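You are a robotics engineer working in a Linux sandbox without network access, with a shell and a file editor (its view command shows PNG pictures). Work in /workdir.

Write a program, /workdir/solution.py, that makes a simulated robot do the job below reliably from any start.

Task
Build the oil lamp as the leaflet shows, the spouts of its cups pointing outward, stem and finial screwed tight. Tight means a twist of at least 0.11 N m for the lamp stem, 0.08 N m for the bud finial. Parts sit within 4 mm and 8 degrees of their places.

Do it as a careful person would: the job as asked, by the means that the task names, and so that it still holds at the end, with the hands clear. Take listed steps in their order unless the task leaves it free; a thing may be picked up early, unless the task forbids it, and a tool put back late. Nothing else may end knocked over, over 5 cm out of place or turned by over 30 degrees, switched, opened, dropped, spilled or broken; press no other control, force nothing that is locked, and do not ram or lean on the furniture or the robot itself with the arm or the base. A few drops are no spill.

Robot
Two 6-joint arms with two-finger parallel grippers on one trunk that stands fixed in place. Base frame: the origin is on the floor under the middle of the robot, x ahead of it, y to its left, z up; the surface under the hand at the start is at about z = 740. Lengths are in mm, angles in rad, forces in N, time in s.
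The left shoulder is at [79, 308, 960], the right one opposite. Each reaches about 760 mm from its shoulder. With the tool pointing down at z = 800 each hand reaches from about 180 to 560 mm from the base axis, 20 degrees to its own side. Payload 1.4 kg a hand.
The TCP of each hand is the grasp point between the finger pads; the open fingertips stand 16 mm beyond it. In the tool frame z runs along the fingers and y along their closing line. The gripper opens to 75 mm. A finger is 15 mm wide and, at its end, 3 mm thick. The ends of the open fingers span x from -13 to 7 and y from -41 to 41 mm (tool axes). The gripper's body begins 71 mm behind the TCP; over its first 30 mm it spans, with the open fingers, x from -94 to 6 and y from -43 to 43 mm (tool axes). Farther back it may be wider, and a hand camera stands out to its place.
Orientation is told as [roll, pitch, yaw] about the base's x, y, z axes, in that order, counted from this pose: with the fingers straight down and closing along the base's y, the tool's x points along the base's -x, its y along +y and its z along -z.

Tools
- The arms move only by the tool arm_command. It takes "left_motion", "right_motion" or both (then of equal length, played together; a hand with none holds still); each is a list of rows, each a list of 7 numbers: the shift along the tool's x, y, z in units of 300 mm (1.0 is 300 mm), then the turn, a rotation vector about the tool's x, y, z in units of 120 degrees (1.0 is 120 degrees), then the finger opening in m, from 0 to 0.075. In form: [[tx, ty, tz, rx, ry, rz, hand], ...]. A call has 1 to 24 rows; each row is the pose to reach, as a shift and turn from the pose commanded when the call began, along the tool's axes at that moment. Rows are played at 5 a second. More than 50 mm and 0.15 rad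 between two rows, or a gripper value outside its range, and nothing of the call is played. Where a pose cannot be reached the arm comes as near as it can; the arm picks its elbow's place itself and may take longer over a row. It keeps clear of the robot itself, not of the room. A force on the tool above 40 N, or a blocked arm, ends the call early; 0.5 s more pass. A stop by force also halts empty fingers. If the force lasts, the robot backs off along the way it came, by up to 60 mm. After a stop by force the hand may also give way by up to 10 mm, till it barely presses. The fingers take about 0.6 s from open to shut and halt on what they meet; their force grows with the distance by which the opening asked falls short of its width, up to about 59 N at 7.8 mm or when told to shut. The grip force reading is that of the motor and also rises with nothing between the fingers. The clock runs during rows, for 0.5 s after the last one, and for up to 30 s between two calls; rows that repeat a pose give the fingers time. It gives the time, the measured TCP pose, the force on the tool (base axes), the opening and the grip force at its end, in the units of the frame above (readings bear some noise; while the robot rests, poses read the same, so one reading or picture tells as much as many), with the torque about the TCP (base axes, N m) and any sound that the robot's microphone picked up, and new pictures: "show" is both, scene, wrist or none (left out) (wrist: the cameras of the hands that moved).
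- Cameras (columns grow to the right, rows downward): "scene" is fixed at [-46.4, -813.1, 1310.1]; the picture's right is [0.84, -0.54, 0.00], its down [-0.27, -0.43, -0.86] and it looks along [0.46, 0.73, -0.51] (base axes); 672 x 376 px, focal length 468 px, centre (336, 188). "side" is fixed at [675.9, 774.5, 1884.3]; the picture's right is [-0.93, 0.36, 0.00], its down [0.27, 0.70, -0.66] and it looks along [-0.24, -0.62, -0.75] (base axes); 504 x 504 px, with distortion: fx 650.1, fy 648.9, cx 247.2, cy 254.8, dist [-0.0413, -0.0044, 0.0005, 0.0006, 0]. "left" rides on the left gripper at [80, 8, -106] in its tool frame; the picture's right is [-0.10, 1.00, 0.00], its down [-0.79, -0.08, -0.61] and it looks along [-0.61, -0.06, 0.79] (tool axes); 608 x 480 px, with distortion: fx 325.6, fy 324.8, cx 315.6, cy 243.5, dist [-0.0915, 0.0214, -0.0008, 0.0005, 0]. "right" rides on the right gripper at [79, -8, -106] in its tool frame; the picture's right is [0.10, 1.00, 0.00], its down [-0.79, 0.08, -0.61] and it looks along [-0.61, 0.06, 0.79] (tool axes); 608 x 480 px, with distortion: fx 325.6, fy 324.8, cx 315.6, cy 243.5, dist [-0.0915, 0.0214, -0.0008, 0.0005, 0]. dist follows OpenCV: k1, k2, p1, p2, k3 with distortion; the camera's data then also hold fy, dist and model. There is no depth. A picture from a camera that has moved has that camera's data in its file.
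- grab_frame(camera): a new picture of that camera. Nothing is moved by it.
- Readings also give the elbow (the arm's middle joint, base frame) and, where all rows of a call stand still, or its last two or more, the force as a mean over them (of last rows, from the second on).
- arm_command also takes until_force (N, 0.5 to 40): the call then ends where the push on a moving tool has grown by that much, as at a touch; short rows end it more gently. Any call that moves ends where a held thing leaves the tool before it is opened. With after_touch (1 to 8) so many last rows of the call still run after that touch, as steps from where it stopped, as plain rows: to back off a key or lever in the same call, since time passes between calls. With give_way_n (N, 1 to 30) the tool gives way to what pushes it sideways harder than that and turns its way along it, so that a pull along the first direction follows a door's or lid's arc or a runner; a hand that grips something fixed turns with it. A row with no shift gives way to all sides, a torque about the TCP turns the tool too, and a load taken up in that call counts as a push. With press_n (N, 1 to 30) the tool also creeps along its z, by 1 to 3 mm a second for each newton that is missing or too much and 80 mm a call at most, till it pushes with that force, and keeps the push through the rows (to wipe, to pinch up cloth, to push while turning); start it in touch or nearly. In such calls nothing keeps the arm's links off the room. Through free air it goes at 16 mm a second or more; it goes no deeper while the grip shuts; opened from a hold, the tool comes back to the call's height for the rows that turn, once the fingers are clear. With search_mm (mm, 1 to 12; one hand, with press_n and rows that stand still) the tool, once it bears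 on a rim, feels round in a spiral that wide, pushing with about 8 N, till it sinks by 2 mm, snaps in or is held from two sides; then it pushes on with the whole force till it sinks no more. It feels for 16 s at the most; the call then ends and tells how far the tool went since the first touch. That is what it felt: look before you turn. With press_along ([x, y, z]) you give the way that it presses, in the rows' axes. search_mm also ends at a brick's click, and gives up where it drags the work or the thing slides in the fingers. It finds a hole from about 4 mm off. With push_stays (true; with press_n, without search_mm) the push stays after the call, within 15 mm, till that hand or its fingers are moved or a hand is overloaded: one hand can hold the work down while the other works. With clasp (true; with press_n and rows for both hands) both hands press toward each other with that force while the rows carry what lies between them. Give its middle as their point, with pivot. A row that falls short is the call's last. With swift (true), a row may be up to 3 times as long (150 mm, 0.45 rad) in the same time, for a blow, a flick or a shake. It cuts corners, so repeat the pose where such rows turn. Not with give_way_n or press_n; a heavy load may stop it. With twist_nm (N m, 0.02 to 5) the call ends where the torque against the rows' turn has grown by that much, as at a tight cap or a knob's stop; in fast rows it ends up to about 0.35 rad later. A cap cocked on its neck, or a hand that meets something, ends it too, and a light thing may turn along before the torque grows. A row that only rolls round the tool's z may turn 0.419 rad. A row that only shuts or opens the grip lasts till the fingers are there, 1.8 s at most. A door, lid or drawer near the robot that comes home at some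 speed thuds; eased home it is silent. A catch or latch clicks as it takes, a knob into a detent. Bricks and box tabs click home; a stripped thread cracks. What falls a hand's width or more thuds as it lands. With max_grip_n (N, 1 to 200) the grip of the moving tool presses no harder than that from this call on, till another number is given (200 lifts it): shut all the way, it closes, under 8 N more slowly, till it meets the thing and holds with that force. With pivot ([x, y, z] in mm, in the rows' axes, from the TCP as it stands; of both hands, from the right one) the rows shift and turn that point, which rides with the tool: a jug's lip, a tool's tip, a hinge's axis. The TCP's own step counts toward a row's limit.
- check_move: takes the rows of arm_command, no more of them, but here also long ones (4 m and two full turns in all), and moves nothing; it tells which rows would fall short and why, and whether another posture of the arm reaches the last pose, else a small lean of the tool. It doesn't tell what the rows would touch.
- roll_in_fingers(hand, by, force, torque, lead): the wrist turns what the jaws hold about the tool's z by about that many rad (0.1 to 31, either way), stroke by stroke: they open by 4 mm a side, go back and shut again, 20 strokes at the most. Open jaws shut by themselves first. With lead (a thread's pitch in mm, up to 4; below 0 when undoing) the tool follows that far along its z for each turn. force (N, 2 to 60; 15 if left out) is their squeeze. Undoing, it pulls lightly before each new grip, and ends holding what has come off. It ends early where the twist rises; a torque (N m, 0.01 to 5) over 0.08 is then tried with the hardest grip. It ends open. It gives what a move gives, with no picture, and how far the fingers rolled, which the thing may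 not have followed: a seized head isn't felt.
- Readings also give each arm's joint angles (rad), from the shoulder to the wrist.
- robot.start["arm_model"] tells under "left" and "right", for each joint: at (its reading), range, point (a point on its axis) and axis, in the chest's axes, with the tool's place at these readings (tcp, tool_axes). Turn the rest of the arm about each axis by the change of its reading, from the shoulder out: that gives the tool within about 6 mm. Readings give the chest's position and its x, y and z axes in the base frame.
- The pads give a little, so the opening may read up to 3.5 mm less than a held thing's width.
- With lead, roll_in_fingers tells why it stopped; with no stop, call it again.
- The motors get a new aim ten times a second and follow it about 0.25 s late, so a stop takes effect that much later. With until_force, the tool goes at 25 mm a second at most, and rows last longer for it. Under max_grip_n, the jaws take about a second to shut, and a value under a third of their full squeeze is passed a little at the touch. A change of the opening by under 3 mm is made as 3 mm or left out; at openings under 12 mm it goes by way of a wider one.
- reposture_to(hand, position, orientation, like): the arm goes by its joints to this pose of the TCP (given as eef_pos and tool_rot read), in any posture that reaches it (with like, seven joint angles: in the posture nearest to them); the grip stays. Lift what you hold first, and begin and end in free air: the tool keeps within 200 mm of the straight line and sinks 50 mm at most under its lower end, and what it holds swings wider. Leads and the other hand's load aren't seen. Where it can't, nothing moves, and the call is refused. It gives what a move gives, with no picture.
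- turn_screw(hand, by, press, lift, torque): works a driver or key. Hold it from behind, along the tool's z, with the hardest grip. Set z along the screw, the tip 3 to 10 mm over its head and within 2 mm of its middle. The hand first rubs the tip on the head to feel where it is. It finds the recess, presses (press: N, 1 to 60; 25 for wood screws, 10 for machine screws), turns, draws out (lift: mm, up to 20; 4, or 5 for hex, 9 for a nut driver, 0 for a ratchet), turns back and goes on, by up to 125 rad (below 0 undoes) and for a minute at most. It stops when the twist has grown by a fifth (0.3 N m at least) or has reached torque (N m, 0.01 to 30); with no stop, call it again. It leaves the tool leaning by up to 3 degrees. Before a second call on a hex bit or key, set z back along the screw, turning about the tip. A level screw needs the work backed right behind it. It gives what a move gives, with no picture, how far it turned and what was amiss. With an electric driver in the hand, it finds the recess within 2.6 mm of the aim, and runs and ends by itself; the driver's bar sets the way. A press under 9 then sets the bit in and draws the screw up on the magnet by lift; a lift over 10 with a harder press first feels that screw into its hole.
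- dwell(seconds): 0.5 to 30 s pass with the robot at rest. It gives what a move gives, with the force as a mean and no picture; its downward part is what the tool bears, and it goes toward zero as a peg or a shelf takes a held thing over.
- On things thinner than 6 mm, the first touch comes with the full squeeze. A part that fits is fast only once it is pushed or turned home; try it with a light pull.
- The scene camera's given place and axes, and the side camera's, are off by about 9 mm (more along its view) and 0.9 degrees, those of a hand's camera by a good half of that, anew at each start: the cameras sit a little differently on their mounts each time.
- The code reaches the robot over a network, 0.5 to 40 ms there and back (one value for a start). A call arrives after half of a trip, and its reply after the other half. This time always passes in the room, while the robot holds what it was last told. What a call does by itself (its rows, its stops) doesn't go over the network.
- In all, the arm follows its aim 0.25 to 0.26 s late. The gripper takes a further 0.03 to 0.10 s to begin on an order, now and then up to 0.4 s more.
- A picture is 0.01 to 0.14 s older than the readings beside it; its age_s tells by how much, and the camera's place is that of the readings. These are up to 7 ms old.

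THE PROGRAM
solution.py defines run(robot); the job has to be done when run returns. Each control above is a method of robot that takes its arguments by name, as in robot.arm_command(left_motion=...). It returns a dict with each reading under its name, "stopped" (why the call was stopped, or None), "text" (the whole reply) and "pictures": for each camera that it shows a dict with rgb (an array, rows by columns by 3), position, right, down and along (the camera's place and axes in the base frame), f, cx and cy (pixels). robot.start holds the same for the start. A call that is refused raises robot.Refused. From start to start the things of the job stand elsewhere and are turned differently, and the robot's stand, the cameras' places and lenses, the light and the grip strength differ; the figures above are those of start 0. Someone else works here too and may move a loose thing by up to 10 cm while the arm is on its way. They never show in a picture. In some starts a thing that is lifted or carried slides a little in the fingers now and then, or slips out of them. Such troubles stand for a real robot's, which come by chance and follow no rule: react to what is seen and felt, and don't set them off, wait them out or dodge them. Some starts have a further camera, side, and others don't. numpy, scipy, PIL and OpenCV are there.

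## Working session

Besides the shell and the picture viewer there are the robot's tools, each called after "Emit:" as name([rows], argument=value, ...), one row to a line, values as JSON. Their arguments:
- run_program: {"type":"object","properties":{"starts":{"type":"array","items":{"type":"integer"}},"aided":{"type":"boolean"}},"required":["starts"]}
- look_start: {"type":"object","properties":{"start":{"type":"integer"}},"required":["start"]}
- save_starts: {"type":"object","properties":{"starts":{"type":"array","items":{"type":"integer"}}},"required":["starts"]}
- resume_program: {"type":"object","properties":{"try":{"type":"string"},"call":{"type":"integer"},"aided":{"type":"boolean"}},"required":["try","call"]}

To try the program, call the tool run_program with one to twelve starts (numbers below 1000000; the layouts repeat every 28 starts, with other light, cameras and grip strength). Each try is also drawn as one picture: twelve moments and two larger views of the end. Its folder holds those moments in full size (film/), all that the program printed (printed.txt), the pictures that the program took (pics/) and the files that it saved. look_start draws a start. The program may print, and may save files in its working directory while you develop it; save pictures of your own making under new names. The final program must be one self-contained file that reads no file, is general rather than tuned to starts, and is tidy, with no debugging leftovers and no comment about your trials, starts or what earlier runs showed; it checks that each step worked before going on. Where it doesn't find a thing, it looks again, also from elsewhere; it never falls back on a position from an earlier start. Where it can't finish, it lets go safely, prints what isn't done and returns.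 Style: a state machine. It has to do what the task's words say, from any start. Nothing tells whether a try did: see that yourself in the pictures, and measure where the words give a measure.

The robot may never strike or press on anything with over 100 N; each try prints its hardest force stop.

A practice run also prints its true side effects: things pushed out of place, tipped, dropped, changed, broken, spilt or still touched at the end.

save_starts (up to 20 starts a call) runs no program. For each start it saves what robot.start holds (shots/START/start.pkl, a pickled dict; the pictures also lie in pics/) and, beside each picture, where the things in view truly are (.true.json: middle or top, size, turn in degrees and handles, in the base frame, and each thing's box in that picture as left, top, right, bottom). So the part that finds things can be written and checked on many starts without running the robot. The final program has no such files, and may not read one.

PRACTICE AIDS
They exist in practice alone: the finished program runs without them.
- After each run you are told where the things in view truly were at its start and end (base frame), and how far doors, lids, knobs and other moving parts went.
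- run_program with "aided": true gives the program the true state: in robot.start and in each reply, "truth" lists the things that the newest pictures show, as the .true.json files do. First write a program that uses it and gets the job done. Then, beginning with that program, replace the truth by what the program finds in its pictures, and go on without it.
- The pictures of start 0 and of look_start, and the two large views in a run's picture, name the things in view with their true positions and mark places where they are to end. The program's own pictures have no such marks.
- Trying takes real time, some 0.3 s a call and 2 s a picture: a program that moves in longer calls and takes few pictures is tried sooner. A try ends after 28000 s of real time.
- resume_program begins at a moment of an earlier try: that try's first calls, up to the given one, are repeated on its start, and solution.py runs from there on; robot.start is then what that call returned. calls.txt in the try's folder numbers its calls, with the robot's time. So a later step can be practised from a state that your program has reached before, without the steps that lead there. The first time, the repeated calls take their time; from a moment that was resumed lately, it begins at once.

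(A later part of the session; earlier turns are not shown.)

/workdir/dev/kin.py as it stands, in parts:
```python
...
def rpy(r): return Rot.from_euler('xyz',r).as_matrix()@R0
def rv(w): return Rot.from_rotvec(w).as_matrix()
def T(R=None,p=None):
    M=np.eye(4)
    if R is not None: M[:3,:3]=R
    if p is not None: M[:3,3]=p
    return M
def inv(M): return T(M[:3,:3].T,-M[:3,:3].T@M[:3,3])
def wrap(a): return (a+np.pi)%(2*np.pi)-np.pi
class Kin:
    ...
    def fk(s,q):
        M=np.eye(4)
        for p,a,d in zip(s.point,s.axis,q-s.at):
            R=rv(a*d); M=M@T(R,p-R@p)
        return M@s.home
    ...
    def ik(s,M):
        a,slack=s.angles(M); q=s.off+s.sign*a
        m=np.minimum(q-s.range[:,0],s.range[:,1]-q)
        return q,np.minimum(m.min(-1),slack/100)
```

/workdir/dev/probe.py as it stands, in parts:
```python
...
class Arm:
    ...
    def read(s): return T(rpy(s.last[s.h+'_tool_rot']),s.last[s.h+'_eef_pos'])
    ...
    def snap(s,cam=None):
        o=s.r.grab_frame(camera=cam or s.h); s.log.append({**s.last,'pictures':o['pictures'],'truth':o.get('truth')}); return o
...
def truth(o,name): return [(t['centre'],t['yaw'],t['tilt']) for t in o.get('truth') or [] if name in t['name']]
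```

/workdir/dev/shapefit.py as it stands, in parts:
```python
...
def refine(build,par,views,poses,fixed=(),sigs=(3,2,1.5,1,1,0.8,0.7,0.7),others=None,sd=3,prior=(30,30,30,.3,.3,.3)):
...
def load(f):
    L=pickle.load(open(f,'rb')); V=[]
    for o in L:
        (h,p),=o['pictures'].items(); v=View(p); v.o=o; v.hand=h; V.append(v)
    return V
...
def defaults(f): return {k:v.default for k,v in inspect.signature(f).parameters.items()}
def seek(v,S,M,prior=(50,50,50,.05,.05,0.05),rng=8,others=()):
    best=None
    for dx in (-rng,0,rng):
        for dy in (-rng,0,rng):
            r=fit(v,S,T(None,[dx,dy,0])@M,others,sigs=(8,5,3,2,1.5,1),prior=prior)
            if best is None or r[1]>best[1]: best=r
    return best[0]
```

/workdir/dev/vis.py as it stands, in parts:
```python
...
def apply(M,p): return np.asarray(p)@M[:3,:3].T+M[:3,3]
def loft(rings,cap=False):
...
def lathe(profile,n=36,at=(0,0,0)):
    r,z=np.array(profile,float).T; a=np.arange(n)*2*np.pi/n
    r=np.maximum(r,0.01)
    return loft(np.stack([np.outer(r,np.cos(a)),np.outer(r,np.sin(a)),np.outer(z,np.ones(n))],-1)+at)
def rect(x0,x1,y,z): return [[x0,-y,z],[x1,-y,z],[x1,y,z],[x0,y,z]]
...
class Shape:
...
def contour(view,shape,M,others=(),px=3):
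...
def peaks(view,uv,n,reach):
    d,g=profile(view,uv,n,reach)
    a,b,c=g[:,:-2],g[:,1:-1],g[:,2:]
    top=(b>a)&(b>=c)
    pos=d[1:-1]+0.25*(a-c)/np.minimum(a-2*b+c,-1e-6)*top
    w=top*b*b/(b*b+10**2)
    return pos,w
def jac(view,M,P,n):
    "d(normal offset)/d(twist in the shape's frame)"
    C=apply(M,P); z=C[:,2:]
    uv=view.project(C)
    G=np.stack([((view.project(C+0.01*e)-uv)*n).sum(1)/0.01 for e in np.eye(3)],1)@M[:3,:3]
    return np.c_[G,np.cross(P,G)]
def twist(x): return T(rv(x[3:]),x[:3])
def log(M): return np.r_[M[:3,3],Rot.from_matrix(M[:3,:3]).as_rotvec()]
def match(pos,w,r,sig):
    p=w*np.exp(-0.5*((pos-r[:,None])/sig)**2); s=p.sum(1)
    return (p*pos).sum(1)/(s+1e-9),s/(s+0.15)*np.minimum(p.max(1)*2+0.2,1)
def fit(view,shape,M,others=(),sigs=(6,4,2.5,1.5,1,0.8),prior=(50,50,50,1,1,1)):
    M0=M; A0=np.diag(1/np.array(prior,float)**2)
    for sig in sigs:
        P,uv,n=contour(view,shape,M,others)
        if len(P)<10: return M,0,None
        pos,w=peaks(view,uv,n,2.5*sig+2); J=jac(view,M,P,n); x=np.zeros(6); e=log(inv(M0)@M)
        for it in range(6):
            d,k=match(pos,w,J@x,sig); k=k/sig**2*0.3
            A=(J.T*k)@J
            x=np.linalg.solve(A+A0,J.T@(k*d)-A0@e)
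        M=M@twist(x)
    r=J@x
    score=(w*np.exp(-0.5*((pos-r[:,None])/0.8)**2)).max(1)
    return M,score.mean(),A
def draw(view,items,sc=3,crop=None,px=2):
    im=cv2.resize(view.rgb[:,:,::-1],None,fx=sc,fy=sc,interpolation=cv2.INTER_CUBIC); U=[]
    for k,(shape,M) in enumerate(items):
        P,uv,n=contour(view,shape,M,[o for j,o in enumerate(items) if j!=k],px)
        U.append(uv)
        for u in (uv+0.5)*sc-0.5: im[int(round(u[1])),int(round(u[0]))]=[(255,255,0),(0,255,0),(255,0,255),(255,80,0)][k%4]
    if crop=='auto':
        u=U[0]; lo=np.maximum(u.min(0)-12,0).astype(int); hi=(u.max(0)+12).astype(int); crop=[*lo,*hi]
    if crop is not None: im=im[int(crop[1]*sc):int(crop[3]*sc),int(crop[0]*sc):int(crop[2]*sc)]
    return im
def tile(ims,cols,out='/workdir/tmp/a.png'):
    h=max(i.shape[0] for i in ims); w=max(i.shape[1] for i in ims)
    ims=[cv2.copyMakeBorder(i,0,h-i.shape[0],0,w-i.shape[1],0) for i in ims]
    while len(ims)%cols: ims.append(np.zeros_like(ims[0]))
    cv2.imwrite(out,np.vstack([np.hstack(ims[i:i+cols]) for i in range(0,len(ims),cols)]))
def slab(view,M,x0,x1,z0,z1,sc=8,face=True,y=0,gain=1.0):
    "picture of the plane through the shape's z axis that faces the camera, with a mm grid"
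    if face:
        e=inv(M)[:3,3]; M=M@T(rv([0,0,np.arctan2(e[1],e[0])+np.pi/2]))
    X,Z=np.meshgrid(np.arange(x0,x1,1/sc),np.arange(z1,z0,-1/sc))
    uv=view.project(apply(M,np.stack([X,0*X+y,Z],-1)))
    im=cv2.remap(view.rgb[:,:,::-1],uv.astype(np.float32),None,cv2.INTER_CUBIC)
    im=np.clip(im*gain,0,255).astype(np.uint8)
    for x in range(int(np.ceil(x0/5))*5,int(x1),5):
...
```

View /workdir/tmp/a.png

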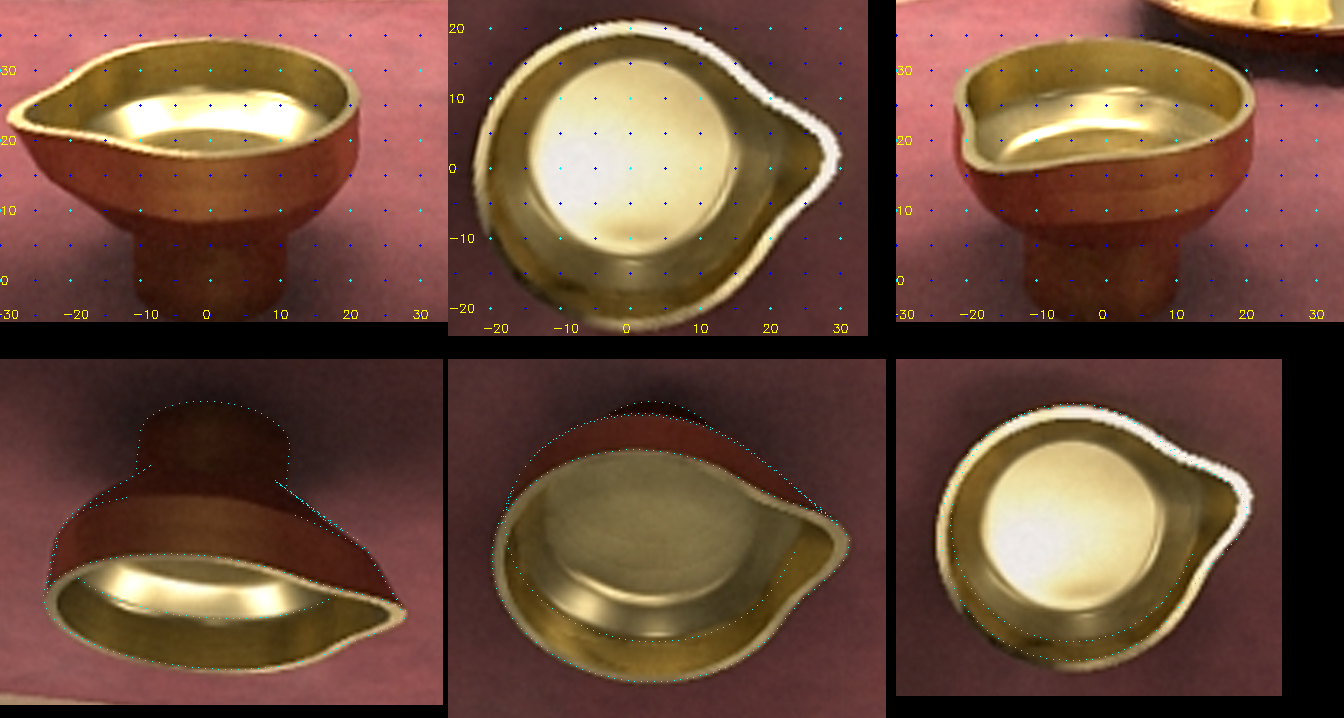

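```bash
cd /workdir; python3 - <<'E'
s=open('dev/vis.py').read()
a=s.index('def match('); b=s.index('def draw(')
s=s[:a]+'''def match(pos,w,r,sig):
    p=w*np.exp(-0.5*((pos-r[:,None])/sig)**2); s=p.sum(1)
    return (p*pos).sum(1)/(s+1e-9),s/(s+0.15)*np.minimum(p.max(1)*2+0.2,1)
def table(pos,w,reach,sig):
    "best edge support at each offset, in quarter pixels"
    k=np.argsort(-w,1)[:,:max(4,int(reach*0.7))]; pos,w=np.take_along_axis(pos,k,1),np.take_along_axis(w,k,1)
    d=np.arange(-reach,reach+0.1,0.25,dtype=np.float32)
    t=(w[:,:,None].astype(np.float32)*np.exp(-0.5*((pos[:,:,None].astype(np.float32)-d)/sig)**2)).max(1); t[:,[0,-1]]=0
    return t
def support(t,R,reach):
    i=np.clip((R+reach)*4+0.5,0,t.shape[1]-1).astype(np.int32)+np.arange(len(t),dtype=np.int32)*t.shape[1]
    return t.ravel()[i].mean(-1)
RNG=np.random.default_rng(1)
def fit(view,shape,M,others=(),prior=(5,5,5,.05,.05,.05),search=True,rounds=3):
    M0=M; sd=np.array(prior,float); A0=np.diag(1/sd**2)
    if search:
        P,uv,n=contour(view,shape,M,others,4)
        if len(P)<10: return M,0,None
        J=jac(view,M,P,n); reach=float(np.clip(np.ceil(2.5*np.linalg.norm(J*sd,axis=1).max()),5,45))
        pos,w=peaks(view,uv,n,reach); X=RNG.normal(size=(3000,6))*sd; Jt=J.T.astype(np.float32)
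        shake=np.linalg.cholesky(np.linalg.inv(J.T@J/len(J)+A0*4))
        for sig,keep,kids in((2.0,100,12),(1.4,60,12),(1.0,30,16),(0.8,10,30),(0.7,1,0)):
            t=table(pos,w,reach,sig)
            for rep in range(2):
                v=support(t,X.astype(np.float32)@Jt,reach)-0.004*((X/sd)**2).sum(1)
                X=X[np.argsort(-v)[:keep]]
                X=np.concatenate([X,np.repeat(X,kids,0)+RNG.normal(size=(len(X)*kids,6))@shake.T*sig*(0.5 if rep==0 else 0.35)])
        M=M@twist(X[0])
    for sig in (1.2,0.9,0.7,0.7,0.7)[:rounds]:
        P,uv,n=contour(view,shape,M,others)
        if len(P)<10: return M,0,None
        pos,w=peaks(view,uv,n,4); J=jac(view,M,P,n); x=np.zeros(6); e=log(inv(M0)@M)
        for it in range(6):
            d,k=match(pos,w,J@x,sig); k=k/sig**2*0.3
            A=(J.T*k)@J
            x=np.linalg.solve(A+A0,J.T@(k*d)-A0@e)
        M=M@twist(x)
    r=J@x
    score=(w*np.exp(-0.5*((pos-r[:,None])/0.8)**2)).max(1)
    return M,score.mean(),A
'''+s[b:]
open('dev/vis.py','w').write(s)
s=open('dev/shapefit.py').read()
s=s[:s.index('def seek(')]+'''def seek(v,S,M,prior=(6,6,6,.03,.03,0.05),others=()):
    best=None
    for k in range(3):
        r=fit(v,S,M if best is None else best[0],others,prior=np.array(prior)*(1 if k==0 else .5))
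        if best is None or r[1]>best[1]: best=r
    return best[0]
'''
open('dev/shapefit.py','w').write(s)
E
cat > tmp/t3.py <<'E'
import sys; sys.path.insert(0,'/workdir/dev')
from shapefit import *
A=load('/workdir/data/close0.pkl')
def cup(fr=10.8,fh=9,cr=20.2,ch=18,R=21,H=27,wall=1.7,tip=8,wd=17,mid=0.4,ir=14,ih=15):
    a=np.radians(np.r_[np.arange(-40,40,5),np.arange(40,320,10)]); b=np.exp(-(np.degrees(wrap(a))/wd)**2)
    pr=[(0.01,0,0),(fr,0,0),(fr,fh,0),(cr,ch,mid),(R,H,1),(R-wall,H,1),(cr-wall,ch+1,mid),(ir,ih,0),(0.01,ih,0)]
    return Shape([loft([np.c_[(r+k*tip*b)*np.cos(a),(r+k*tip*b)*np.sin(a),z+0*a] for r,z,k in pr])],crease=55)
par=defaults(cup); S=cup()
W=T(rv([0,0,np.radians(112)]),[391,-331,749])@T(None,[-4,0,0])
V=A[5:11]; P=[seek(v,S,inv(v.read)@W) for v in V]
par,P=refine(cup,par,V,P,fixed=['R','H','ir','ih'],prior=(30,30,30,.01,.01,.3),sigs=(1,.8,.7,.7,.6))
S=cup(**par)
ims=[draw(V[i],[(S,P[i])],3.3,'auto') for i in (0,3,4)]
def collar(R=26.5,e=2.5,r1=12,z1=6,br=12,H=16,hr=4):
    return Shape([lathe([(hr,0),(R,0),(R,e),(r1,z1),(br,H),(hr,H),(hr,0)])])
S=collar(); V=A[36:39]; P=[seek(v,S,inv(v.read)@T(None,[301,123,749])) for v in V]
par,P=refine(collar,defaults(collar),V,P,fixed=['R','H'],prior=(30,30,30,.01,.01,.001)); S=collar(**par)
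ims+=[slab(V[0],P[0],-30,30,-12,26,7,gain=1.3),draw(V[0],[(S,P[0])],3.3,'auto'),draw(V[1],[(S,P[1])],3.3,'auto')]
def dish(r0=28,R=42,e0=8,e=10,w=0.5,r1=27,z1=3,br=8,H=24,hr=3.5):
    return Shape([lathe([(hr,0),(r0,0),(R,e0),(R-w,e),(r1,z1),(br,z1),(br,H),(hr,H),(hr,0)],48)],crease=45)
S=dish(); V=A[15:18]; P=[seek(v,S,inv(v.read)@T(None,[453,-438,749])) for v in V]
par,P=refine(dish,defaults(dish),V,P,fixed=['R','H'],prior=(30,30,30,.01,.01,.001)); S=dish(**par)
ims+=[slab(V[0],P[0],-45,45,-12,32,5,gain=1.3),draw(V[0],[(S,P[0])],2.5,'auto'),draw(V[1],[(S,P[1])],2.5,'auto')]
tile(ims,3)
E
time python3 tmp/t3.py
```

```text
scores [0.71 0.72 0.63 0.74 0.88 0.81]
fr=10.75, fh=8.18, cr=20.25, ch=18.11, R=21.00, H=27.00, wall=1.69, tip=7.14, wd=17.56, mid=0.36, ir=14.00, ih=15.00
sd [0.09 0.19 0.09 0.17 0.04 0.1  0.29 0.03]
scores [0.7  0.74 0.85]
R=26.50, e=2.59, r1=12.93, z1=5.09, br=12.27, H=16.00, hr=4.29
sd [0.1  0.09 0.16 0.06 0.09]
scores [0.65 0.74 0.83]
r0=25.44, R=42.00, e0=10.24, e=12.04, w=-2.92, r1=24.49, z1=-0.56, br=9.67, H=24.00, hr=3.47
sd [1.82 1.05 0.35 1.24 0.99 0.78 0.27 0.17]
real	0m1.363s
user	0m2.226s
sys	0m0.207s
```

View /workdir/tmp/a.png

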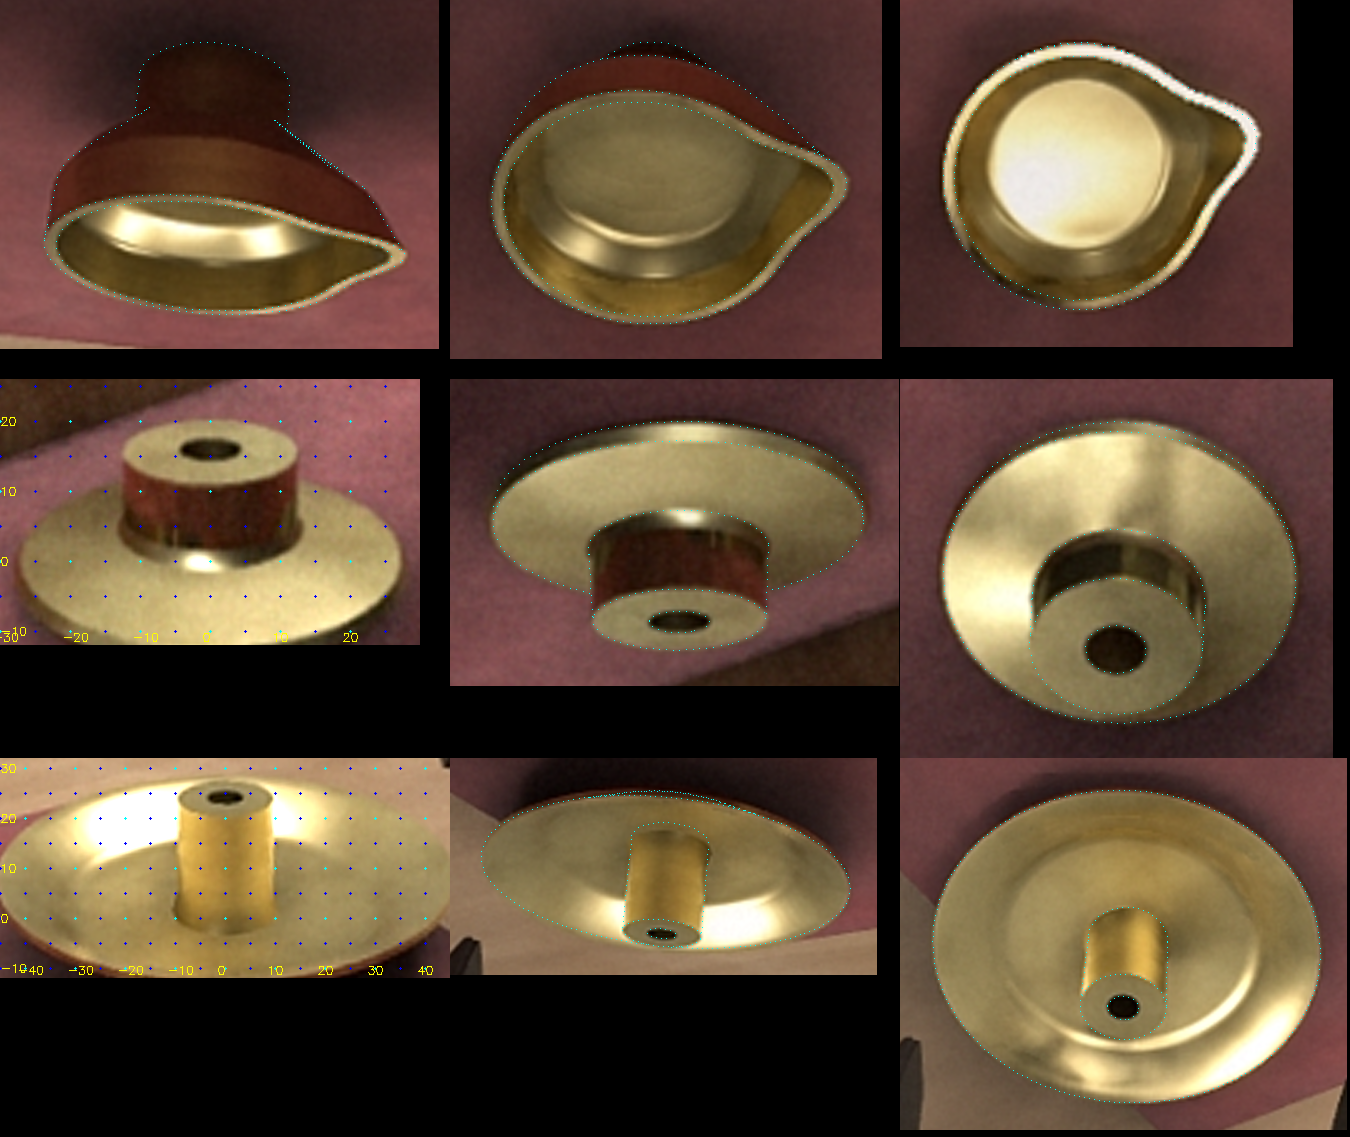

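```bash
cd /workdir; cat >> dev/probe.py <<'E'
def qread(a): return a.k.ik(a.read())[0]
def play(a,Ms,g=None,**kw):
    if g is not None: a.g=g
    for i in range(0,len(Ms),24):
        part=Ms[i:i+24]; I=inv(a.M)
        rows=[[*map(float,(I@M)[:3,3]/300),*map(float,Rot.from_matrix((I@M)[:3,:3]).as_rotvec()/np.radians(120)),a.g] for M in part]
        a.last=a.r.arm_command(**{a.h+'_motion':rows},**kw); a.M=part[-1]
        if a.last['stopped']:
            print('STOP',a.last['stopped']); break
    return a.last
def goq(a,q,hold=2,step=35,**kw):
    q0=a.k.ik(a.M)[0]; n=1
    while True:
        Ms=[a.M]+[a.k.fk(q0+(q-q0)*(i+1)/n) for i in range(n)]
        D=[inv(x)@y for x,y in zip(Ms,Ms[1:])]
        if max(np.linalg.norm(d[:3,3]) for d in D)<step and max(Rot.from_matrix(d[:3,:3]).magnitude() for d in D)<0.14: break
        n+=1
    return play(a,Ms[1:]+Ms[-1:]*hold,**kw)
def goj(a,M,**kw):
    q,m=a.k.ik(M)
    if m<0.01: print('UNREACHABLE',M[:3,3]); return None
    return goq(a,q,**kw)
E
cat > solution.py <<'E'
import sys; sys.path.insert(0,'/workdir/dev')
from probe import *
def run(robot):
    B=np.array(truth(robot.start,'base')[0][0])+[0,0,30]
    log=[]
    for h in ('right','left'):
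        a=Arm(robot,h); home=a.M.copy(); s=B[:2]-a.k.point[0][:2]; az=np.degrees(np.arctan2(s[1],s[0]))
        for yaw,tilt,back,up in [(0,0,50,40),(0,30,60,30),(60,10,40,40),(100,10,40,40),(-60,10,40,40),(-100,10,40,40),(40,40,90,30),(-40,40,90,30),(0,10,150,0),(0,25,170,30),(50,0,150,0),(-50,0,150,0)]:
            M=P([0,0,0],yaw+az,tilt,az if abs(yaw)>50 else None); cam=M[:3,:3]@np.array([79,0,-106.]); M[:3,3]=B+cam/np.linalg.norm(cam)*back+[0,0,up]
            q,m=a.k.ik(M)
            if m<0.04: print('skip',h,yaw,tilt); continue
            goq(a,q,hold=0)
            for sg in (1,-1):
                play(a,[a.k.fk(q-0.03*sg)]*2+[a.k.fk(q-0.015*sg),a.k.fk(q)]+[a.k.fk(q)]*2)
                a.snap(); a.log[-1].update(qc=q,sg=sg,B=B)
                print(h,yaw,tilt,sg,(qread(a)-q)*1000,a.last[h+'_contact_force'])
            if yaw in (0,60):
                amp=np.array([.02,.03,.03,.035,.035,.035])
                play(a,[a.k.fk(q+amp*(-1)**i*(1-i/14)) for i in range(14)]+[a.k.fk(q)]*2)
                a.snap(); a.log[-1].update(qc=q,sg=0,B=B)
                print('   dither',(qread(a)-q)*1000,a.read()[:3,3]-M[:3,3])
        goj(a,home); log+=a.log
    pickle.dump(log,open('log.pkl','wb'))
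E
```

```text
(no output)
```

Emit:
run_program(starts=[9,2], aided=true)

```text
start 9: the program crashed; ended at 6 s after 6 calls; force stops 0; side effects: none; picture: runs/009_start9/film.png
truly, at the start (base frame, mm): lamp arm middle [404.0, 334.0, 780.0], turned 0.0 degrees; oil cup middle [566.0, -27.0, 753.0], turned -39.0 degrees; lamp arm middle [404.0, 292.0, 780.0], turned 0.0 degrees; oil cup middle [545.0, -204.0, 753.0], turned -99.0 degrees; lamp arm middle [404.0, 250.0, 780.0], turned 0.0 degrees; oil cup middle [230.0, -381.0, 753.0], turned 169.0 degrees; lamp arm middle [404.0, 208.0, 780.0], turned 0.0 degrees; oil cup middle [480.0, -120.0, 762.0], turned -122.0 degrees; lamp arm middle [404.0, 166.0, 780.0], turned 0.0 degrees; oil cup middle [349.0, -343.0, 762.0], turned 66.0 degrees; locking collar middle [502.0, 332.0, 757.0], turned -5.0 degrees; top dish middle [485.0, -300.0, 761.0], turned -94.0 degrees; lamp stem middle [477.0, -19.0, 761.0], turned 39.0 degrees; bud finial middle [262.0, -237.0, 760.0], turned -106.0 degrees; oil lamp base middle [375.0, 0.0, 805.0], turned -90.0 degrees; red felt board middle [365.0, 0.0, 762.0], turned -90.0 degrees
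truly, at the end (base frame, mm): lamp arm middle [404.0, 334.0, 780.0], turned 0.0 degrees; oil cup middle [566.0, -27.0, 753.0], turned -39.0 degrees; lamp arm middle [404.0, 292.0, 780.0], turned 0.0 degrees; oil cup middle [545.0, -204.0, 753.0], turned -99.0 degrees; lamp arm middle [404.0, 250.0, 780.0], turned 0.0 degrees; oil cup middle [230.0, -381.0, 753.0], turned 169.0 degrees; lamp arm middle [404.0, 208.0, 780.0], turned 0.0 degrees; oil cup middle [480.0, -120.0, 762.0], turned -122.0 degrees; lamp arm middle [404.0, 166.0, 780.0], turned 0.0 degrees; oil cup middle [349.0, -343.0, 762.0], turned 66.0 degrees; locking collar middle [502.0, 332.0, 757.0], turned -5.0 degrees; top dish middle [485.0, -300.0, 761.0], turned -94.0 degrees; lamp stem middle [477.0, -19.0, 761.0], turned 39.0 degrees; bud finial middle [262.0, -237.0, 760.0], turned -106.0 degrees; oil lamp base middle [375.0, 0.0, 805.0], turned -90.0 degrees; red felt board middle [365.0, 0.0, 762.0], turned -90.0 degrees
right 0 0 1 [ -2.72 -12.48  -7.84  -9.55  -9.44 -14.7 ] [2.3, 1.1, 0.8]
right 0 0 -1 [ 2.04  8.06 18.69  4.33  8.72  9.05] [-1.8, -0.4, -1.1]
Traceback (most recent call last):
  File "solution.py", line 19, in run
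    play(a,[a.k.fk(q+amp*(-1)**i*(1-i/14)) for i in range(14)]+[a.k.fk(q)]*2)
    ~~~~^^^^^^^^^^^^^^^^^^^^^^^^^^^^^^^^^^^^^^^^^^^^^^^^^^^^^^^^^^^^^^^^^^^^^
  File "/workdir/dev/probe.py", line 43, in play
    a.last=a.r.arm_command(**{a.h+'_motion':rows},**kw); a.M=part[-1]
           ~~~~~~~~~~~~~~~^^^^^^^^^^^^^^^^^^^^^^^^^^^^^
Refused: row 2 steps farther than a row can; nothing moved

start 2: the program crashed; ended at 5 s after 6 calls; force stops 0; side effects: none; picture: runs/009_start2/film.png
truly, at the start (base frame, mm): lamp arm middle [454.0, 334.0, 780.0], turned 0.0 degrees; oil cup middle [270.0, -129.0, 762.0], turned 12.0 degrees; lamp arm middle [454.0, 292.0, 780.0], turned 0.0 degrees; oil cup middle [283.0, -387.0, 753.0], turned -146.0 degrees; lamp arm middle [454.0, 250.0, 780.0], turned 0.0 degrees; oil cup middle [502.0, -251.0, 762.0], turned 6.0 degrees; lamp arm middle [454.0, 208.0, 780.0], turned 0.0 degrees; oil cup middle [280.0, 55.0, 762.0], turned 37.0 degrees; lamp arm middle [454.0, 166.0, 780.0], turned 0.0 degrees; oil cup middle [499.0, -154.0, 762.0], turned -102.0 degrees; locking collar middle [580.0, 107.0, 756.0], turned -139.0 degrees; top dish middle [537.0, -363.0, 761.0], turned 11.0 degrees; lamp stem middle [544.0, 204.0, 761.0], turned 82.0 degrees; bud finial middle [406.0, -159.0, 760.0], turned 78.0 degrees; oil lamp base middle [425.0, 0.0, 805.0], turned -90.0 degrees; red felt board middle [415.0, 0.0, 762.0], turned -90.0 degrees
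truly, at the end (base frame, mm): lamp arm middle [454.0, 334.0, 780.0], turned 0.0 degrees; oil cup middle [270.0, -129.0, 762.0], turned 12.0 degrees; lamp arm middle [454.0, 292.0, 780.0], turned 0.0 degrees; oil cup middle [283.0, -387.0, 753.0], turned -146.0 degrees; lamp arm middle [454.0, 250.0, 780.0], turned 0.0 degrees; oil cup middle [502.0, -251.0, 762.0], turned 6.0 degrees; lamp arm middle [454.0, 208.0, 780.0], turned 0.0 degrees; oil cup middle [280.0, 55.0, 762.0], turned 37.0 degrees; lamp arm middle [454.0, 166.0, 780.0], turned 0.0 degrees; oil cup middle [499.0, -154.0, 762.0], turned -102.0 degrees; locking collar middle [580.0, 107.0, 756.0], turned -139.0 degrees; top dish middle [537.0, -363.0, 761.0], turned 11.0 degrees; lamp stem middle [544.0, 204.0, 761.0], turned 82.0 degrees; bud finial middle [406.0, -159.0, 760.0], turned 78.0 degrees; oil lamp base middle [425.0, 0.0, 805.0], turned -90.0 degrees; red felt board middle [415.0, 0.0, 762.0], turned -90.0 degrees
skip right 0 0
right 0 30 1 [ -8.42 -10.86  -8.39 -14.05 -13.06  -9.73] [0.2, -0.2, 0.9]
right 0 30 -1 [ 6.99 14.28 14.29 10.11 11.18  7.92] [-0.5, -0.8, -0.5]
Traceback (most recent call last):
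  File "solution.py", line 19, in run
    play(a,[a.k.fk(q+amp*(-1)**i*(1-i/14)) for i in range(14)]+[a.k.fk(q)]*2)
    ~~~~^^^^^^^^^^^^^^^^^^^^^^^^^^^^^^^^^^^^^^^^^^^^^^^^^^^^^^^^^^^^^^^^^^^^^
  File "/workdir/dev/probe.py", line 43, in play
    a.last=a.r.arm_command(**{a.h+'_motion':rows},**kw); a.M=part[-1]
           ~~~~~~~~~~~~~~~^^^^^^^^^^^^^^^^^^^^^^^^^^^^^
Refused: row 2 steps farther than a row can; nothing moved
```

```bash
cd /workdir; sed -i 's/amp=np.array(\[.02,.03,.03,.035,.035,.035\])/amp=np.array([.018,.024,-.026,.026,.026,.026])/; s/^def run(robot):/def run(robot):\n    sys.stdout=open("out.txt","w",buffering=1)/' solution.py
```

```text
(no output)
```

Emit:
run_program(starts=[9,2], aided=true)

```text
start 9: the program ran to its end; ended at 176 s after 142 calls; force stops 0; side effects: none; picture: runs/010_start9/film.png
truly, at the start (base frame, mm): lamp arm middle [404.0, 334.0, 780.0], turned 0.0 degrees; oil cup middle [566.0, -27.0, 753.0], turned -39.0 degrees; lamp arm middle [404.0, 292.0, 780.0], turned 0.0 degrees; oil cup middle [545.0, -204.0, 753.0], turned -99.0 degrees; lamp arm middle [404.0, 250.0, 780.0], turned 0.0 degrees; oil cup middle [230.0, -381.0, 753.0], turned 169.0 degrees; lamp arm middle [404.0, 208.0, 780.0], turned 0.0 degrees; oil cup middle [480.0, -120.0, 762.0], turned -122.0 degrees; lamp arm middle [404.0, 166.0, 780.0], turned 0.0 degrees; oil cup middle [349.0, -343.0, 762.0], turned 66.0 degrees; locking collar middle [502.0, 332.0, 757.0], turned -5.0 degrees; top dish middle [485.0, -300.0, 761.0], turned -94.0 degrees; lamp stem middle [477.0, -19.0, 761.0], turned 39.0 degrees; bud finial middle [262.0, -237.0, 760.0], turned -106.0 degrees; oil lamp base middle [375.0, 0.0,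 805.0], turned -90.0 degrees; red felt board middle [365.0, 0.0, 762.0], turned -90.0 degrees
truly, at the end (base frame, mm): lamp arm middle [404.0, 334.0, 780.0], turned 0.0 degrees; oil cup middle [566.0, -27.0, 753.0], turned -39.0 degrees; lamp arm middle [404.0, 292.0, 780.0], turned 0.0 degrees; oil cup middle [545.0, -204.0, 753.0], turned -99.0 degrees; lamp arm middle [404.0, 250.0, 780.0], turned 0.0 degrees; oil cup middle [230.0, -381.0, 753.0], turned 169.0 degrees; lamp arm middle [404.0, 208.0, 780.0], turned 0.0 degrees; oil cup middle [480.0, -120.0, 762.0], turned -122.0 degrees; lamp arm middle [404.0, 166.0, 780.0], turned 0.0 degrees; oil cup middle [349.0, -343.0, 762.0], turned 66.0 degrees; locking collar middle [502.0, 332.0, 757.0], turned -5.0 degrees; top dish middle [485.0, -300.0, 761.0], turned -94.0 degrees; lamp stem middle [477.0, -19.0, 761.0], turned 39.0 degrees; bud finial middle [262.0, -237.0, 760.0], turned -106.0 degrees; oil lamp base middle [375.0, 0.0, 805.0], turned -90.0 degrees; red felt board middle [365.0, 0.0, 762.0], turned -90.0 degrees

start 2: the program ran to its end; ended at 151 s after 128 calls; force stops 0; side effects: none; picture: runs/010_start2/film.png
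truly, at the start (base frame, mm): lamp arm middle [454.0, 334.0, 780.0], turned 0.0 degrees; oil cup middle [270.0, -129.0, 762.0], turned 12.0 degrees; lamp arm middle [454.0, 292.0, 780.0], turned 0.0 degrees; oil cup middle [283.0, -387.0, 753.0], turned -146.0 degrees; lamp arm middle [454.0, 250.0, 780.0], turned 0.0 degrees; oil cup middle [502.0, -251.0, 762.0], turned 6.0 degrees; lamp arm middle [454.0, 208.0, 780.0], turned 0.0 degrees; oil cup middle [280.0, 55.0, 762.0], turned 37.0 degrees; lamp arm middle [454.0, 166.0, 780.0], turned 0.0 degrees; oil cup middle [499.0, -154.0, 762.0], turned -102.0 degrees; locking collar middle [580.0, 107.0, 756.0], turned -139.0 degrees; top dish middle [537.0, -363.0, 761.0], turned 11.0 degrees; lamp stem middle [544.0, 204.0, 761.0], turned 82.0 degrees; bud finial middle [406.0, -159.0, 760.0], turned 78.0 degrees; oil lamp base middle [425.0, 0.0, 805.0], turned -90.0 degrees; red felt board middle [415.0, 0.0, 762.0], turned -90.0 degrees
truly, at the end (base frame, mm): lamp arm middle [454.0, 334.0, 780.0], turned 0.0 degrees; oil cup middle [270.0, -129.0, 762.0], turned 12.0 degrees; lamp arm middle [454.0, 292.0, 780.0], turned 0.0 degrees; oil cup middle [283.0, -387.0, 753.0], turned -146.0 degrees; lamp arm middle [454.0, 250.0, 780.0], turned 0.0 degrees; oil cup middle [502.0, -251.0, 762.0], turned 6.0 degrees; lamp arm middle [454.0, 208.0, 780.0], turned 0.0 degrees; oil cup middle [280.0, 55.0, 762.0], turned 37.0 degrees; lamp arm middle [454.0, 166.0, 780.0], turned 0.0 degrees; oil cup middle [499.0, -154.0, 762.0], turned -102.0 degrees; locking collar middle [580.0, 107.0, 756.0], turned -139.0 degrees; top dish middle [537.0, -363.0, 761.0], turned 11.0 degrees; lamp stem middle [544.0,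 204.0, 761.0], turned 82.0 degrees; bud finial middle [406.0, -159.0, 760.0], turned 78.0 degrees; oil lamp base middle [425.0, 0.0, 805.0], turned -90.0 degrees; red felt board middle [415.0, 0.0, 762.0], turned -90.0 degrees
```

```bash
cd /workdir; head -32 runs/010_start9/out.txt; grep dither runs/010_start2/out.txt; ls -la --time-style=full-iso runs/010_start*/{solution.py,log.pkl}
```

```text
right 0 0 1 [ -2.72 -12.48  -7.84  -9.55  -9.44 -14.7 ] [2.3, 1.1, 0.8]
right 0 0 -1 [ 2.04  8.06 18.69  4.33  8.72  9.05] [-1.8, -0.4, -1.1]
   dither [ 0.42  8.55  4.6  -1.15  1.97  2.43] [-0.86 -0.89 -4.29]
right 0 30 1 [ -4.27  -9.24  -9.62 -14.47 -10.95  -9.56] [0.9, 0.2, 1.9]
right 0 30 -1 [ 2.05 16.49 15.64 11.49  5.1   9.82] [-1.2, 1.1, -1.6]
   dither [ 1.48 15.06  4.73  4.81  2.62  4.82] [-3.   -2.4  -7.24]
right 60 10 1 [ -4.17 -16.73 -20.29  -2.87 -12.53  -8.19] [0.2, -0.3, 1.8]
right 60 10 -1 [17.23  0.13  9.01  9.82  6.28 10.07] [0.5, 0.1, 0.8]
   dither [16.76 -0.3   9.18 11.71  8.85 10.2 ] [-7.72  0.15 -2.21]
right 100 10 1 [15.88 12.44 15.63  8.65  7.04 11.8 ] [1.5, 1.1, 1.2]
right 100 10 -1 [25.39 29.2  36.75 31.63 26.06 26.62] [-1.7, -0.4, -1.7]
right -60 10 1 [16.56 -5.81 16.09 13.67 19.02  9.42] [-0.5, -0.6, 0.8]
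right -60 10 -1 [24.89 28.39 28.96 33.14 33.13 28.06] [-0.9, 0.5, -0.8]
right -100 10 1 [14.75  9.16 14.79 10.16 16.52  8.9 ] [1.0, 1.0, 0.7]
right -100 10 -1 [23.27 25.03 38.71 31.61 34.82 24.59] [-1.1, -0.3, -1.9]
right 40 40 1 [ 10.32 -12.2   11.99  22.73  32.31  -5.44] [1.4, -0.5, 0.1]
right 40 40 -1 [25.43 10.24 36.22 44.39 52.76 16.52] [-1.2, 1.4, -1.6]
right -40 40 1 [19.35 10.5  -7.04 39.37 -7.44 20.02] [1.0, 0.2, 1.0]
right -40 40 -1 [31.   38.15  3.07 71.42 13.82 43.58] [0.0, 0.8, -1.0]
right 0 10 1 [24.38 13.87 -6.42 26.35 16.44 17.22] [1.5, -0.2, 0.6]
right 0 10 -1 [31.54 32.32 23.69 41.53 28.81 36.45] [-2.0, 0.0, -2.4]
   dither [29.89 32.36 10.   34.03 28.13 31.76] [-12.95  -3.92 -11.68]
right 0 25 1 [ 32.19   6.07 -20.24  38.86  25.88  15.77] [1.1, -0.5, 1.9]
right 0 25 -1 [45.   32.44  7.72 56.61 42.34 40.58] [-0.2, 1.4, -1.7]
   dither [39.84 25.41 -5.67 52.62 38.05 31.65] [-12.41  -3.57  -7.6 ]
right 50 0 1 [18.27 -0.73 12.64 12.26 14.59 15.27] [-0.1, -1.6, 1.6]
right 50 0 -1 [26.83 32.28 30.34 28.68 31.26 37.09] [-1.3, -0.7, -1.9]
right -50 0 1 [   1.25   30.46    0.64   20.27    9.24 -201.82] [2.9, 2.2, 1.2]
right -50 0 -1 [   1.08   30.12    1.57   19.68    9.25 -201.98] [2.9, 1.8, 0.4]
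left 0 0 1 [ -99.38 -194.81  144.44   21.4    -5.01  139.58] [2.1, -0.9, 0.6]
left 0 0 -1 [ -85.42 -193.18  147.16   33.71   -1.19  148.59] [0.7, 0.7, 0.8]
   dither [ -85.85 -193.03  147.66   35.04   -1.47  150.15] [-11.16  44.69  41.31]
   dither [ 3.4  11.98  5.74 -0.11  4.15  2.07] [-2.63 -1.11 -6.54]
   dither [ 3.56 10.12  4.73 -1.3   5.99  1.66] [-1.55 -0.5  -5.41]
   dither [ 0.69 13.11  2.37  0.04  4.79 -1.33] [-0.37 -1.09 -5.08]
   dither [4.03 2.35 9.74 3.26 6.22 2.73] [-2.97 -1.96 -3.9 ]
   dither [2.68 8.38 4.68 9.55 4.23 4.07] [-3.73  2.31 -5.54]
   dither [ 1.87 14.23  1.9   2.89  2.85  2.05] [-1.86  0.88 -6.81]
   dither [ 173.02   68.16  116.49 -332.99  306.2  -327.53] [ 31.93 -35.51 -38.08]
   dither [ 117.92  127.04  139.52 -382.49  197.24 -441.05] [ 39.03 -21.84 -48.4 ]
-rw-r--r-- 1 agent agent 45775469 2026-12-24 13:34:14.473911380 +0000 runs/010_start2/log.pkl
-rw-r--r-- 1 agent agent     1451 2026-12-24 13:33:06.480567558 +0000 runs/010_start2/solution.py
-rw-r--r-- 1 agent agent 51056880 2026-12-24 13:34:22.117911659 +0000 runs/010_start9/log.pkl
-rw-r--r-- 1 agent agent     1451 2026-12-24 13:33:06.638901638 +0000 runs/010_start9/solution.py
```

```bash
cd /workdir; python3 - <<'E'
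import pickle
L=pickle.load(open('runs/010_start9/log.pkl','rb'))
for i,o in enumerate(L):
    ex={k:v for k,v in o.items() if not k.startswith(('left_','right_','chest')) and k not in('text','pictures','truth','qc','B','stopped') and 'allow' not in k}
    print(i,ex,o['left_eef_pos'] if i>27 else '')
E
```

```text
0 {'time': 3.6, 'sg': 1} 
1 {'time': 5.4, 'sg': -1} 
2 {'time': 9.2, 'sg': 0} 
3 {'time': 12.3, 'sg': 1} 
4 {'time': 14.1, 'sg': -1} 
5 {'time': 17.9, 'sg': 0} 
6 {'time': 21.9, 'sg': 1} 
7 {'time': 22.7, 'right hand out of reach, approached as far as the arm can': 'row 1 (row 1: the arm would meet the other arm; short by 9.0 mm and 0.035 rad)', 'sg': -1} 
8 {'time': 23.5, 'right hand out of reach, approached as far as the arm can': 'row 1 (row 1: the arm would meet the other arm; short by 4.0 mm and 0.035 rad)', 'sg': 0} 
9 {'time': 26.8, 'sg': 1} 
10 {'time': 28.6, 'sg': -1} 
11 {'time': 35.0, 'sg': 1} 
12 {'time': 36.8, 'sg': -1} 
13 {'time': 40.1, 'sg': 1} 
14 {'time': 41.9, 'sg': -1} 
15 {'time': 48.1, 'sg': 1} 
16 {'time': 49.9, 'sg': -1} 
17 {'time': 54.6, 'sg': 1} 
18 {'time': 56.4, 'sg': -1} 
19 {'time': 60.2, 'sg': 1} 
20 {'time': 62.0, 'sg': -1} 
21 {'time': 65.8, 'sg': 0} 
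22 {'time': 68.5, 'sg': 1} 
23 {'time': 70.3, 'sg': -1} 
24 {'time': 74.1, 'sg': 0} 
25 {'time': 78.0, 'sg': 1} 
26 {'time': 79.8, 'sg': -1} 
27 {'time': 84.6, 'sg': 1} 
28 {'time': 85.4, 'right hand out of reach, approached as far as the arm can': 'row 1 (row 1: the arm would meet the other arm; short by 24.0 mm and 0.087 rad)', 'sg': -1} [296.6, 154.4, 1010.0]
29 {'time': 90.5, 'sg': 1} [348.4, 66.6, 957.2]
30 {'time': 91.3, 'left hand out of reach, approached as far as the arm can': 'row 1 (row 1: the arm would meet the other arm; short by 16.0 mm and 0.07 rad)', 'sg': -1} [342.5, 65.0, 956.5]
31 {'time': 92.1, 'left hand out of reach, approached as far as the arm can': 'row 1 (row 1: the arm would meet the other arm; short by 5.0 mm and 0.035 rad)', 'sg': 0} [342.2, 65.3, 956.4]
32 {'time': 95.2, 'sg': 1} [320.3, 76.1, 930.8]
33 {'time': 97.0, 'sg': -1} [308.2, 85.2, 912.0]
34 {'time': 100.8, 'sg': 0} [313.2, 81.1, 919.7]
35 {'time': 104.9, 'sg': 1} [342.6, 41.9, 945.0]
36 {'time': 106.7, 'sg': -1} [330.8, 45.5, 927.9]
37 {'time': 110.5, 'sg': 0} [336.7, 43.7, 932.3]
38 {'time': 113.8, 'sg': 1} [354.2, 30.4, 945.2]
39 {'time': 115.6, 'sg': -1} [342.4, 35.4, 927.4]
40 {'time': 122.0, 'sg': 1} [363.5, 75.8, 945.7]
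41 {'time': 123.8, 'sg': -1} [351.9, 82.8, 929.8]
42 {'time': 127.1, 'sg': 1} [378.3, 72.3, 948.2]
43 {'time': 128.9, 'sg': -1} [367.3, 76.7, 930.9]
44 {'time': 135.1, 'sg': 1} [278.9, 32.6, 925.4]
45 {'time': 136.8, 'sg': -1} [270.4, 42.4, 908.4]
46 {'time': 141.6, 'sg': 1} [339.8, 135.1, 929.2]
47 {'time': 143.4, 'sg': -1} [325.3, 137.3, 912.1]
48 {'time': 147.2, 'sg': 1} [273.1, 103.0, 979.4]
49 {'time': 148.9, 'sg': -1} [263.1, 107.8, 966.9]
50 {'time': 152.7, 'sg': 0} [268.1, 105.8, 970.2]
51 {'time': 155.5, 'sg': 1} [237.9, 122.7, 987.6]
52 {'time': 157.3, 'sg': -1} [228.4, 129.3, 974.8]
53 {'time': 161.1, 'sg': 0} [232.4, 126.0, 980.9]
54 {'time': 165.1, 'sg': 1} [283.1, 19.9, 996.0]
55 {'time': 166.9, 'sg': -1} [277.0, 21.5, 982.6]
56 {'time': 171.9, 'sg': 1} [352.3, 138.5, 996.1]
57 {'time': 173.7, 'sg': -1} [342.5, 141.1, 984.9]
```

```bash
cd /workdir; cat > dev/shapes.py <<'E'
from vis import *
def base_shape():
    m=[lathe([(0,0),(62,0),(62,8.9),(21,26),(12.5,40),(12.5,42),(15.8,45),(15.8,48),(12,52),(12,61.2),(30,61.2),(30,78.2),(11,78.2),(11,86.8),(3.1,86.8),(3.1,113),(0,113)],48)]
    L=[]
    for k in range(5):
        c=apply(T(rv([0,0,k*2*np.pi/5])),rect(14.85,25.05,4.12,78.21)); L+=[[c[i],c[(i+1)%4]] for i in range(4)]
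    return Shape(m,L,crease=60)
BASE=base_shape()
E
cat > tmp/t4.py <<'E'
import sys; sys.path.insert(0,'/workdir/dev')
from shapefit import *
from shapes import *
out=[]
for s in (9,2):
    V=load(f'/workdir/runs/010_start{s}/log.pkl')
    for v in V:
        W=T(None,v.o['B']*[1,1,0]+[0,0,749]); M0=inv(v.read)@W
        M=seek(v,BASE,M0,prior=(8,8,8,.04,.04,.04)); M,sc,A=fit(v,BASE,M,search=False)
        true=W@inv(M); e=log(inv(v.read)@true)
        out.append(dict(s=s,h=v.hand,q=np.array(v.o[v.hand+'_joint angles'])[[0,1,3,4,5,6]],tool=T(rpy(v.o[v.hand+'_tool_rot']),v.o[v.hand+'_eef_pos']),read=v.read,true=true,sg=v.o['sg'],sc=sc,A=A,M=M,W=W))
        if len(out)%3==0: print(s,v.hand,v.o['sg'],'%.2f'%sc,e*[1,1,1,57.3,57.3,57.3],np.sqrt(np.diag(np.linalg.inv(A)))*[1,1,1,57.3,57.3,57.3])
pickle.dump(out,open('/workdir/data/cal.pkl','wb'))
E
time python3 tmp/t4.py
```

```text
9 right 0 0.59 [ 5.04  3.93 -1.21  0.52 -0.12 -2.8 ] [0.15 0.14 0.36 0.13 0.13 0.45]
9 right 0 0.60 [ 4.39  2.86 -3.77  0.69  0.14 -2.75] [0.15 0.15 0.2  0.14 0.13 0.61]
9 right 0 0.62 [ 3.47  4.66 -3.76  1.12  1.19 -1.68] [0.12 0.15 0.33 0.14 0.1  0.41]
9 right 1 0.60 [ 2.43  1.32  0.33 -1.33 -0.05 -2.62] [0.15 0.12 0.33 0.1  0.15 0.42]
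9 right -1 0.59 [ 1.56 -1.85  1.01 -2.4   0.61 -2.42] [0.12 0.12 0.28 0.11 0.12 0.36]
9 right 1 0.64 [ 1.37  1.29 -0.26 -0.94  0.17 -3.31] [0.25 0.14 0.17 0.12 0.16 1.03]
9 right -1 0.67 [ 3.66  3.94 -2.3   0.41  0.15 -2.91] [0.3  0.28 0.49 0.22 0.21 0.8 ]
9 right -1 0.62 [ 3.9   3.1  -3.09  0.44  0.19 -2.84] [0.43 0.4  0.5  0.27 0.26 1.13]
9 right -1 0.62 [ 2.41  7.35 -1.4   1.06  1.13 -1.98] [0.2  0.29 0.58 0.22 0.16 0.62]
9 left 1 0.65 [16.44  4.22 -7.7   3.67 -0.07  0.67] [0.21 0.26 0.59 0.2  0.18 0.63]
9 left 1 0.16 [-20.06 -19.39 -15.38  -0.94   3.08   0.81] [0.58 0.67 0.59 0.35 0.41 1.62]
9 left 1 0.74 [8.12 6.26 1.06 1.79 2.71 3.09] [0.17 0.14 0.41 0.12 0.15 0.47]
9 left 1 0.75 [ 0.53  2.01  5.42 -1.    3.13  3.49] [0.15 0.16 0.38 0.12 0.12 0.39]
9 left -1 0.66 [13.01 -6.92 -9.94  2.2  -3.21 -1.2 ] [0.2  0.29 0.52 0.23 0.16 0.66]
9 left 1 0.12 [ 18.58 -18.76  -6.32  -1.77  -3.07   0.81] [0.7  0.54 0.48 0.36 0.44 1.7 ]
9 left -1 0.62 [  8.79  -3.59 -10.15   2.45  -1.29  -2.3 ] [0.25 0.48 0.31 0.26 0.2  1.46]
9 left 0 0.72 [14.87  4.72 -7.86  4.13 -0.05  1.27] [0.41 0.4  0.72 0.26 0.27 0.92]
9 left 0 0.21 [ -5.59 -17.32  -1.28   0.43   0.47  -2.08] [1.31 1.44 1.29 0.51 0.52 2.13]
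9 left 1 0.73 [ 13.77  -4.09 -10.61   2.02  -2.46  -1.5 ] [0.28 0.52 0.91 0.34 0.22 0.98]
2 right -1 0.59 [-4.36 -4.42  3.38  0.54  1.22 -2.43] [0.15 0.14 0.19 0.14 0.13 0.61]
2 right -1 0.65 [-5.47 -3.04  7.47  0.6   1.21 -2.4 ] [0.11 0.13 0.28 0.13 0.09 0.38]
2 right -1 0.62 [-7.09 -1.04  7.57  0.95  1.29 -2.54] [0.13 0.13 0.32 0.12 0.12 0.36]
2 right 1 0.57 [-8.47 -4.51  5.15  0.53  1.54 -1.96] [0.14 0.13 0.33 0.12 0.13 0.39]
2 right -1 0.59 [-3.41 -2.55  4.68  0.59  0.87 -2.69] [0.14 0.23 0.16 0.18 0.12 0.95]
2 right 1 0.65 [-6.24 -4.45  4.98  0.18  1.26 -2.13] [0.26 0.25 0.48 0.21 0.2  0.72]
2 right 1 0.61 [-5.96 -2.98  4.3   0.36  1.24 -2.21] [0.37 0.34 0.47 0.26 0.24 1.01]
2 right 1 0.65 [-6.25 -4.4   6.65  0.13  0.92 -2.27] [0.18 0.3  0.58 0.23 0.16 0.67]
2 right -1 0.64 [-4.62 -7.31  5.13  0.18  1.24 -2.22] [0.29 0.19 0.55 0.16 0.22 0.67]
2 left 0 0.72 [ 2.16  5.27 -6.19 -1.76 -1.51  3.66] [0.15 0.14 0.2  0.14 0.13 0.55]
2 left 0 0.70 [ 6.48 -3.06 -8.2  -2.   -2.85  2.36] [0.14 0.12 0.31 0.1  0.14 0.41]
2 left 1 0.73 [ 5.03 11.2  -2.81  0.04 -0.07  4.22] [0.13 0.14 0.36 0.14 0.11 0.39]
2 left -1 0.66 [10.79 16.6  -2.25  1.82 -0.73  3.99] [0.13 0.13 0.35 0.11 0.12 0.39]
2 left 1 0.75 [ 2.8   8.29 -5.58 -1.23 -0.39  3.42] [0.16 0.15 0.31 0.14 0.14 0.51]
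2 left -1 0.75 [ 2.61  7.83 -5.38 -1.26 -0.44  3.4 ] [0.17 0.15 0.31 0.14 0.14 0.49]
2 left -1 0.71 [ 3.33  9.97 -6.27 -1.32 -0.84  3.93] [0.24 0.25 0.29 0.2  0.17 0.82]
2 left -1 0.76 [ 2.34  4.54 -6.33 -1.76 -1.14  3.01] [0.25 0.17 0.33 0.15 0.19 0.68]
real	0m12.678s
user	0m24.206s
sys	0m0.533s
```

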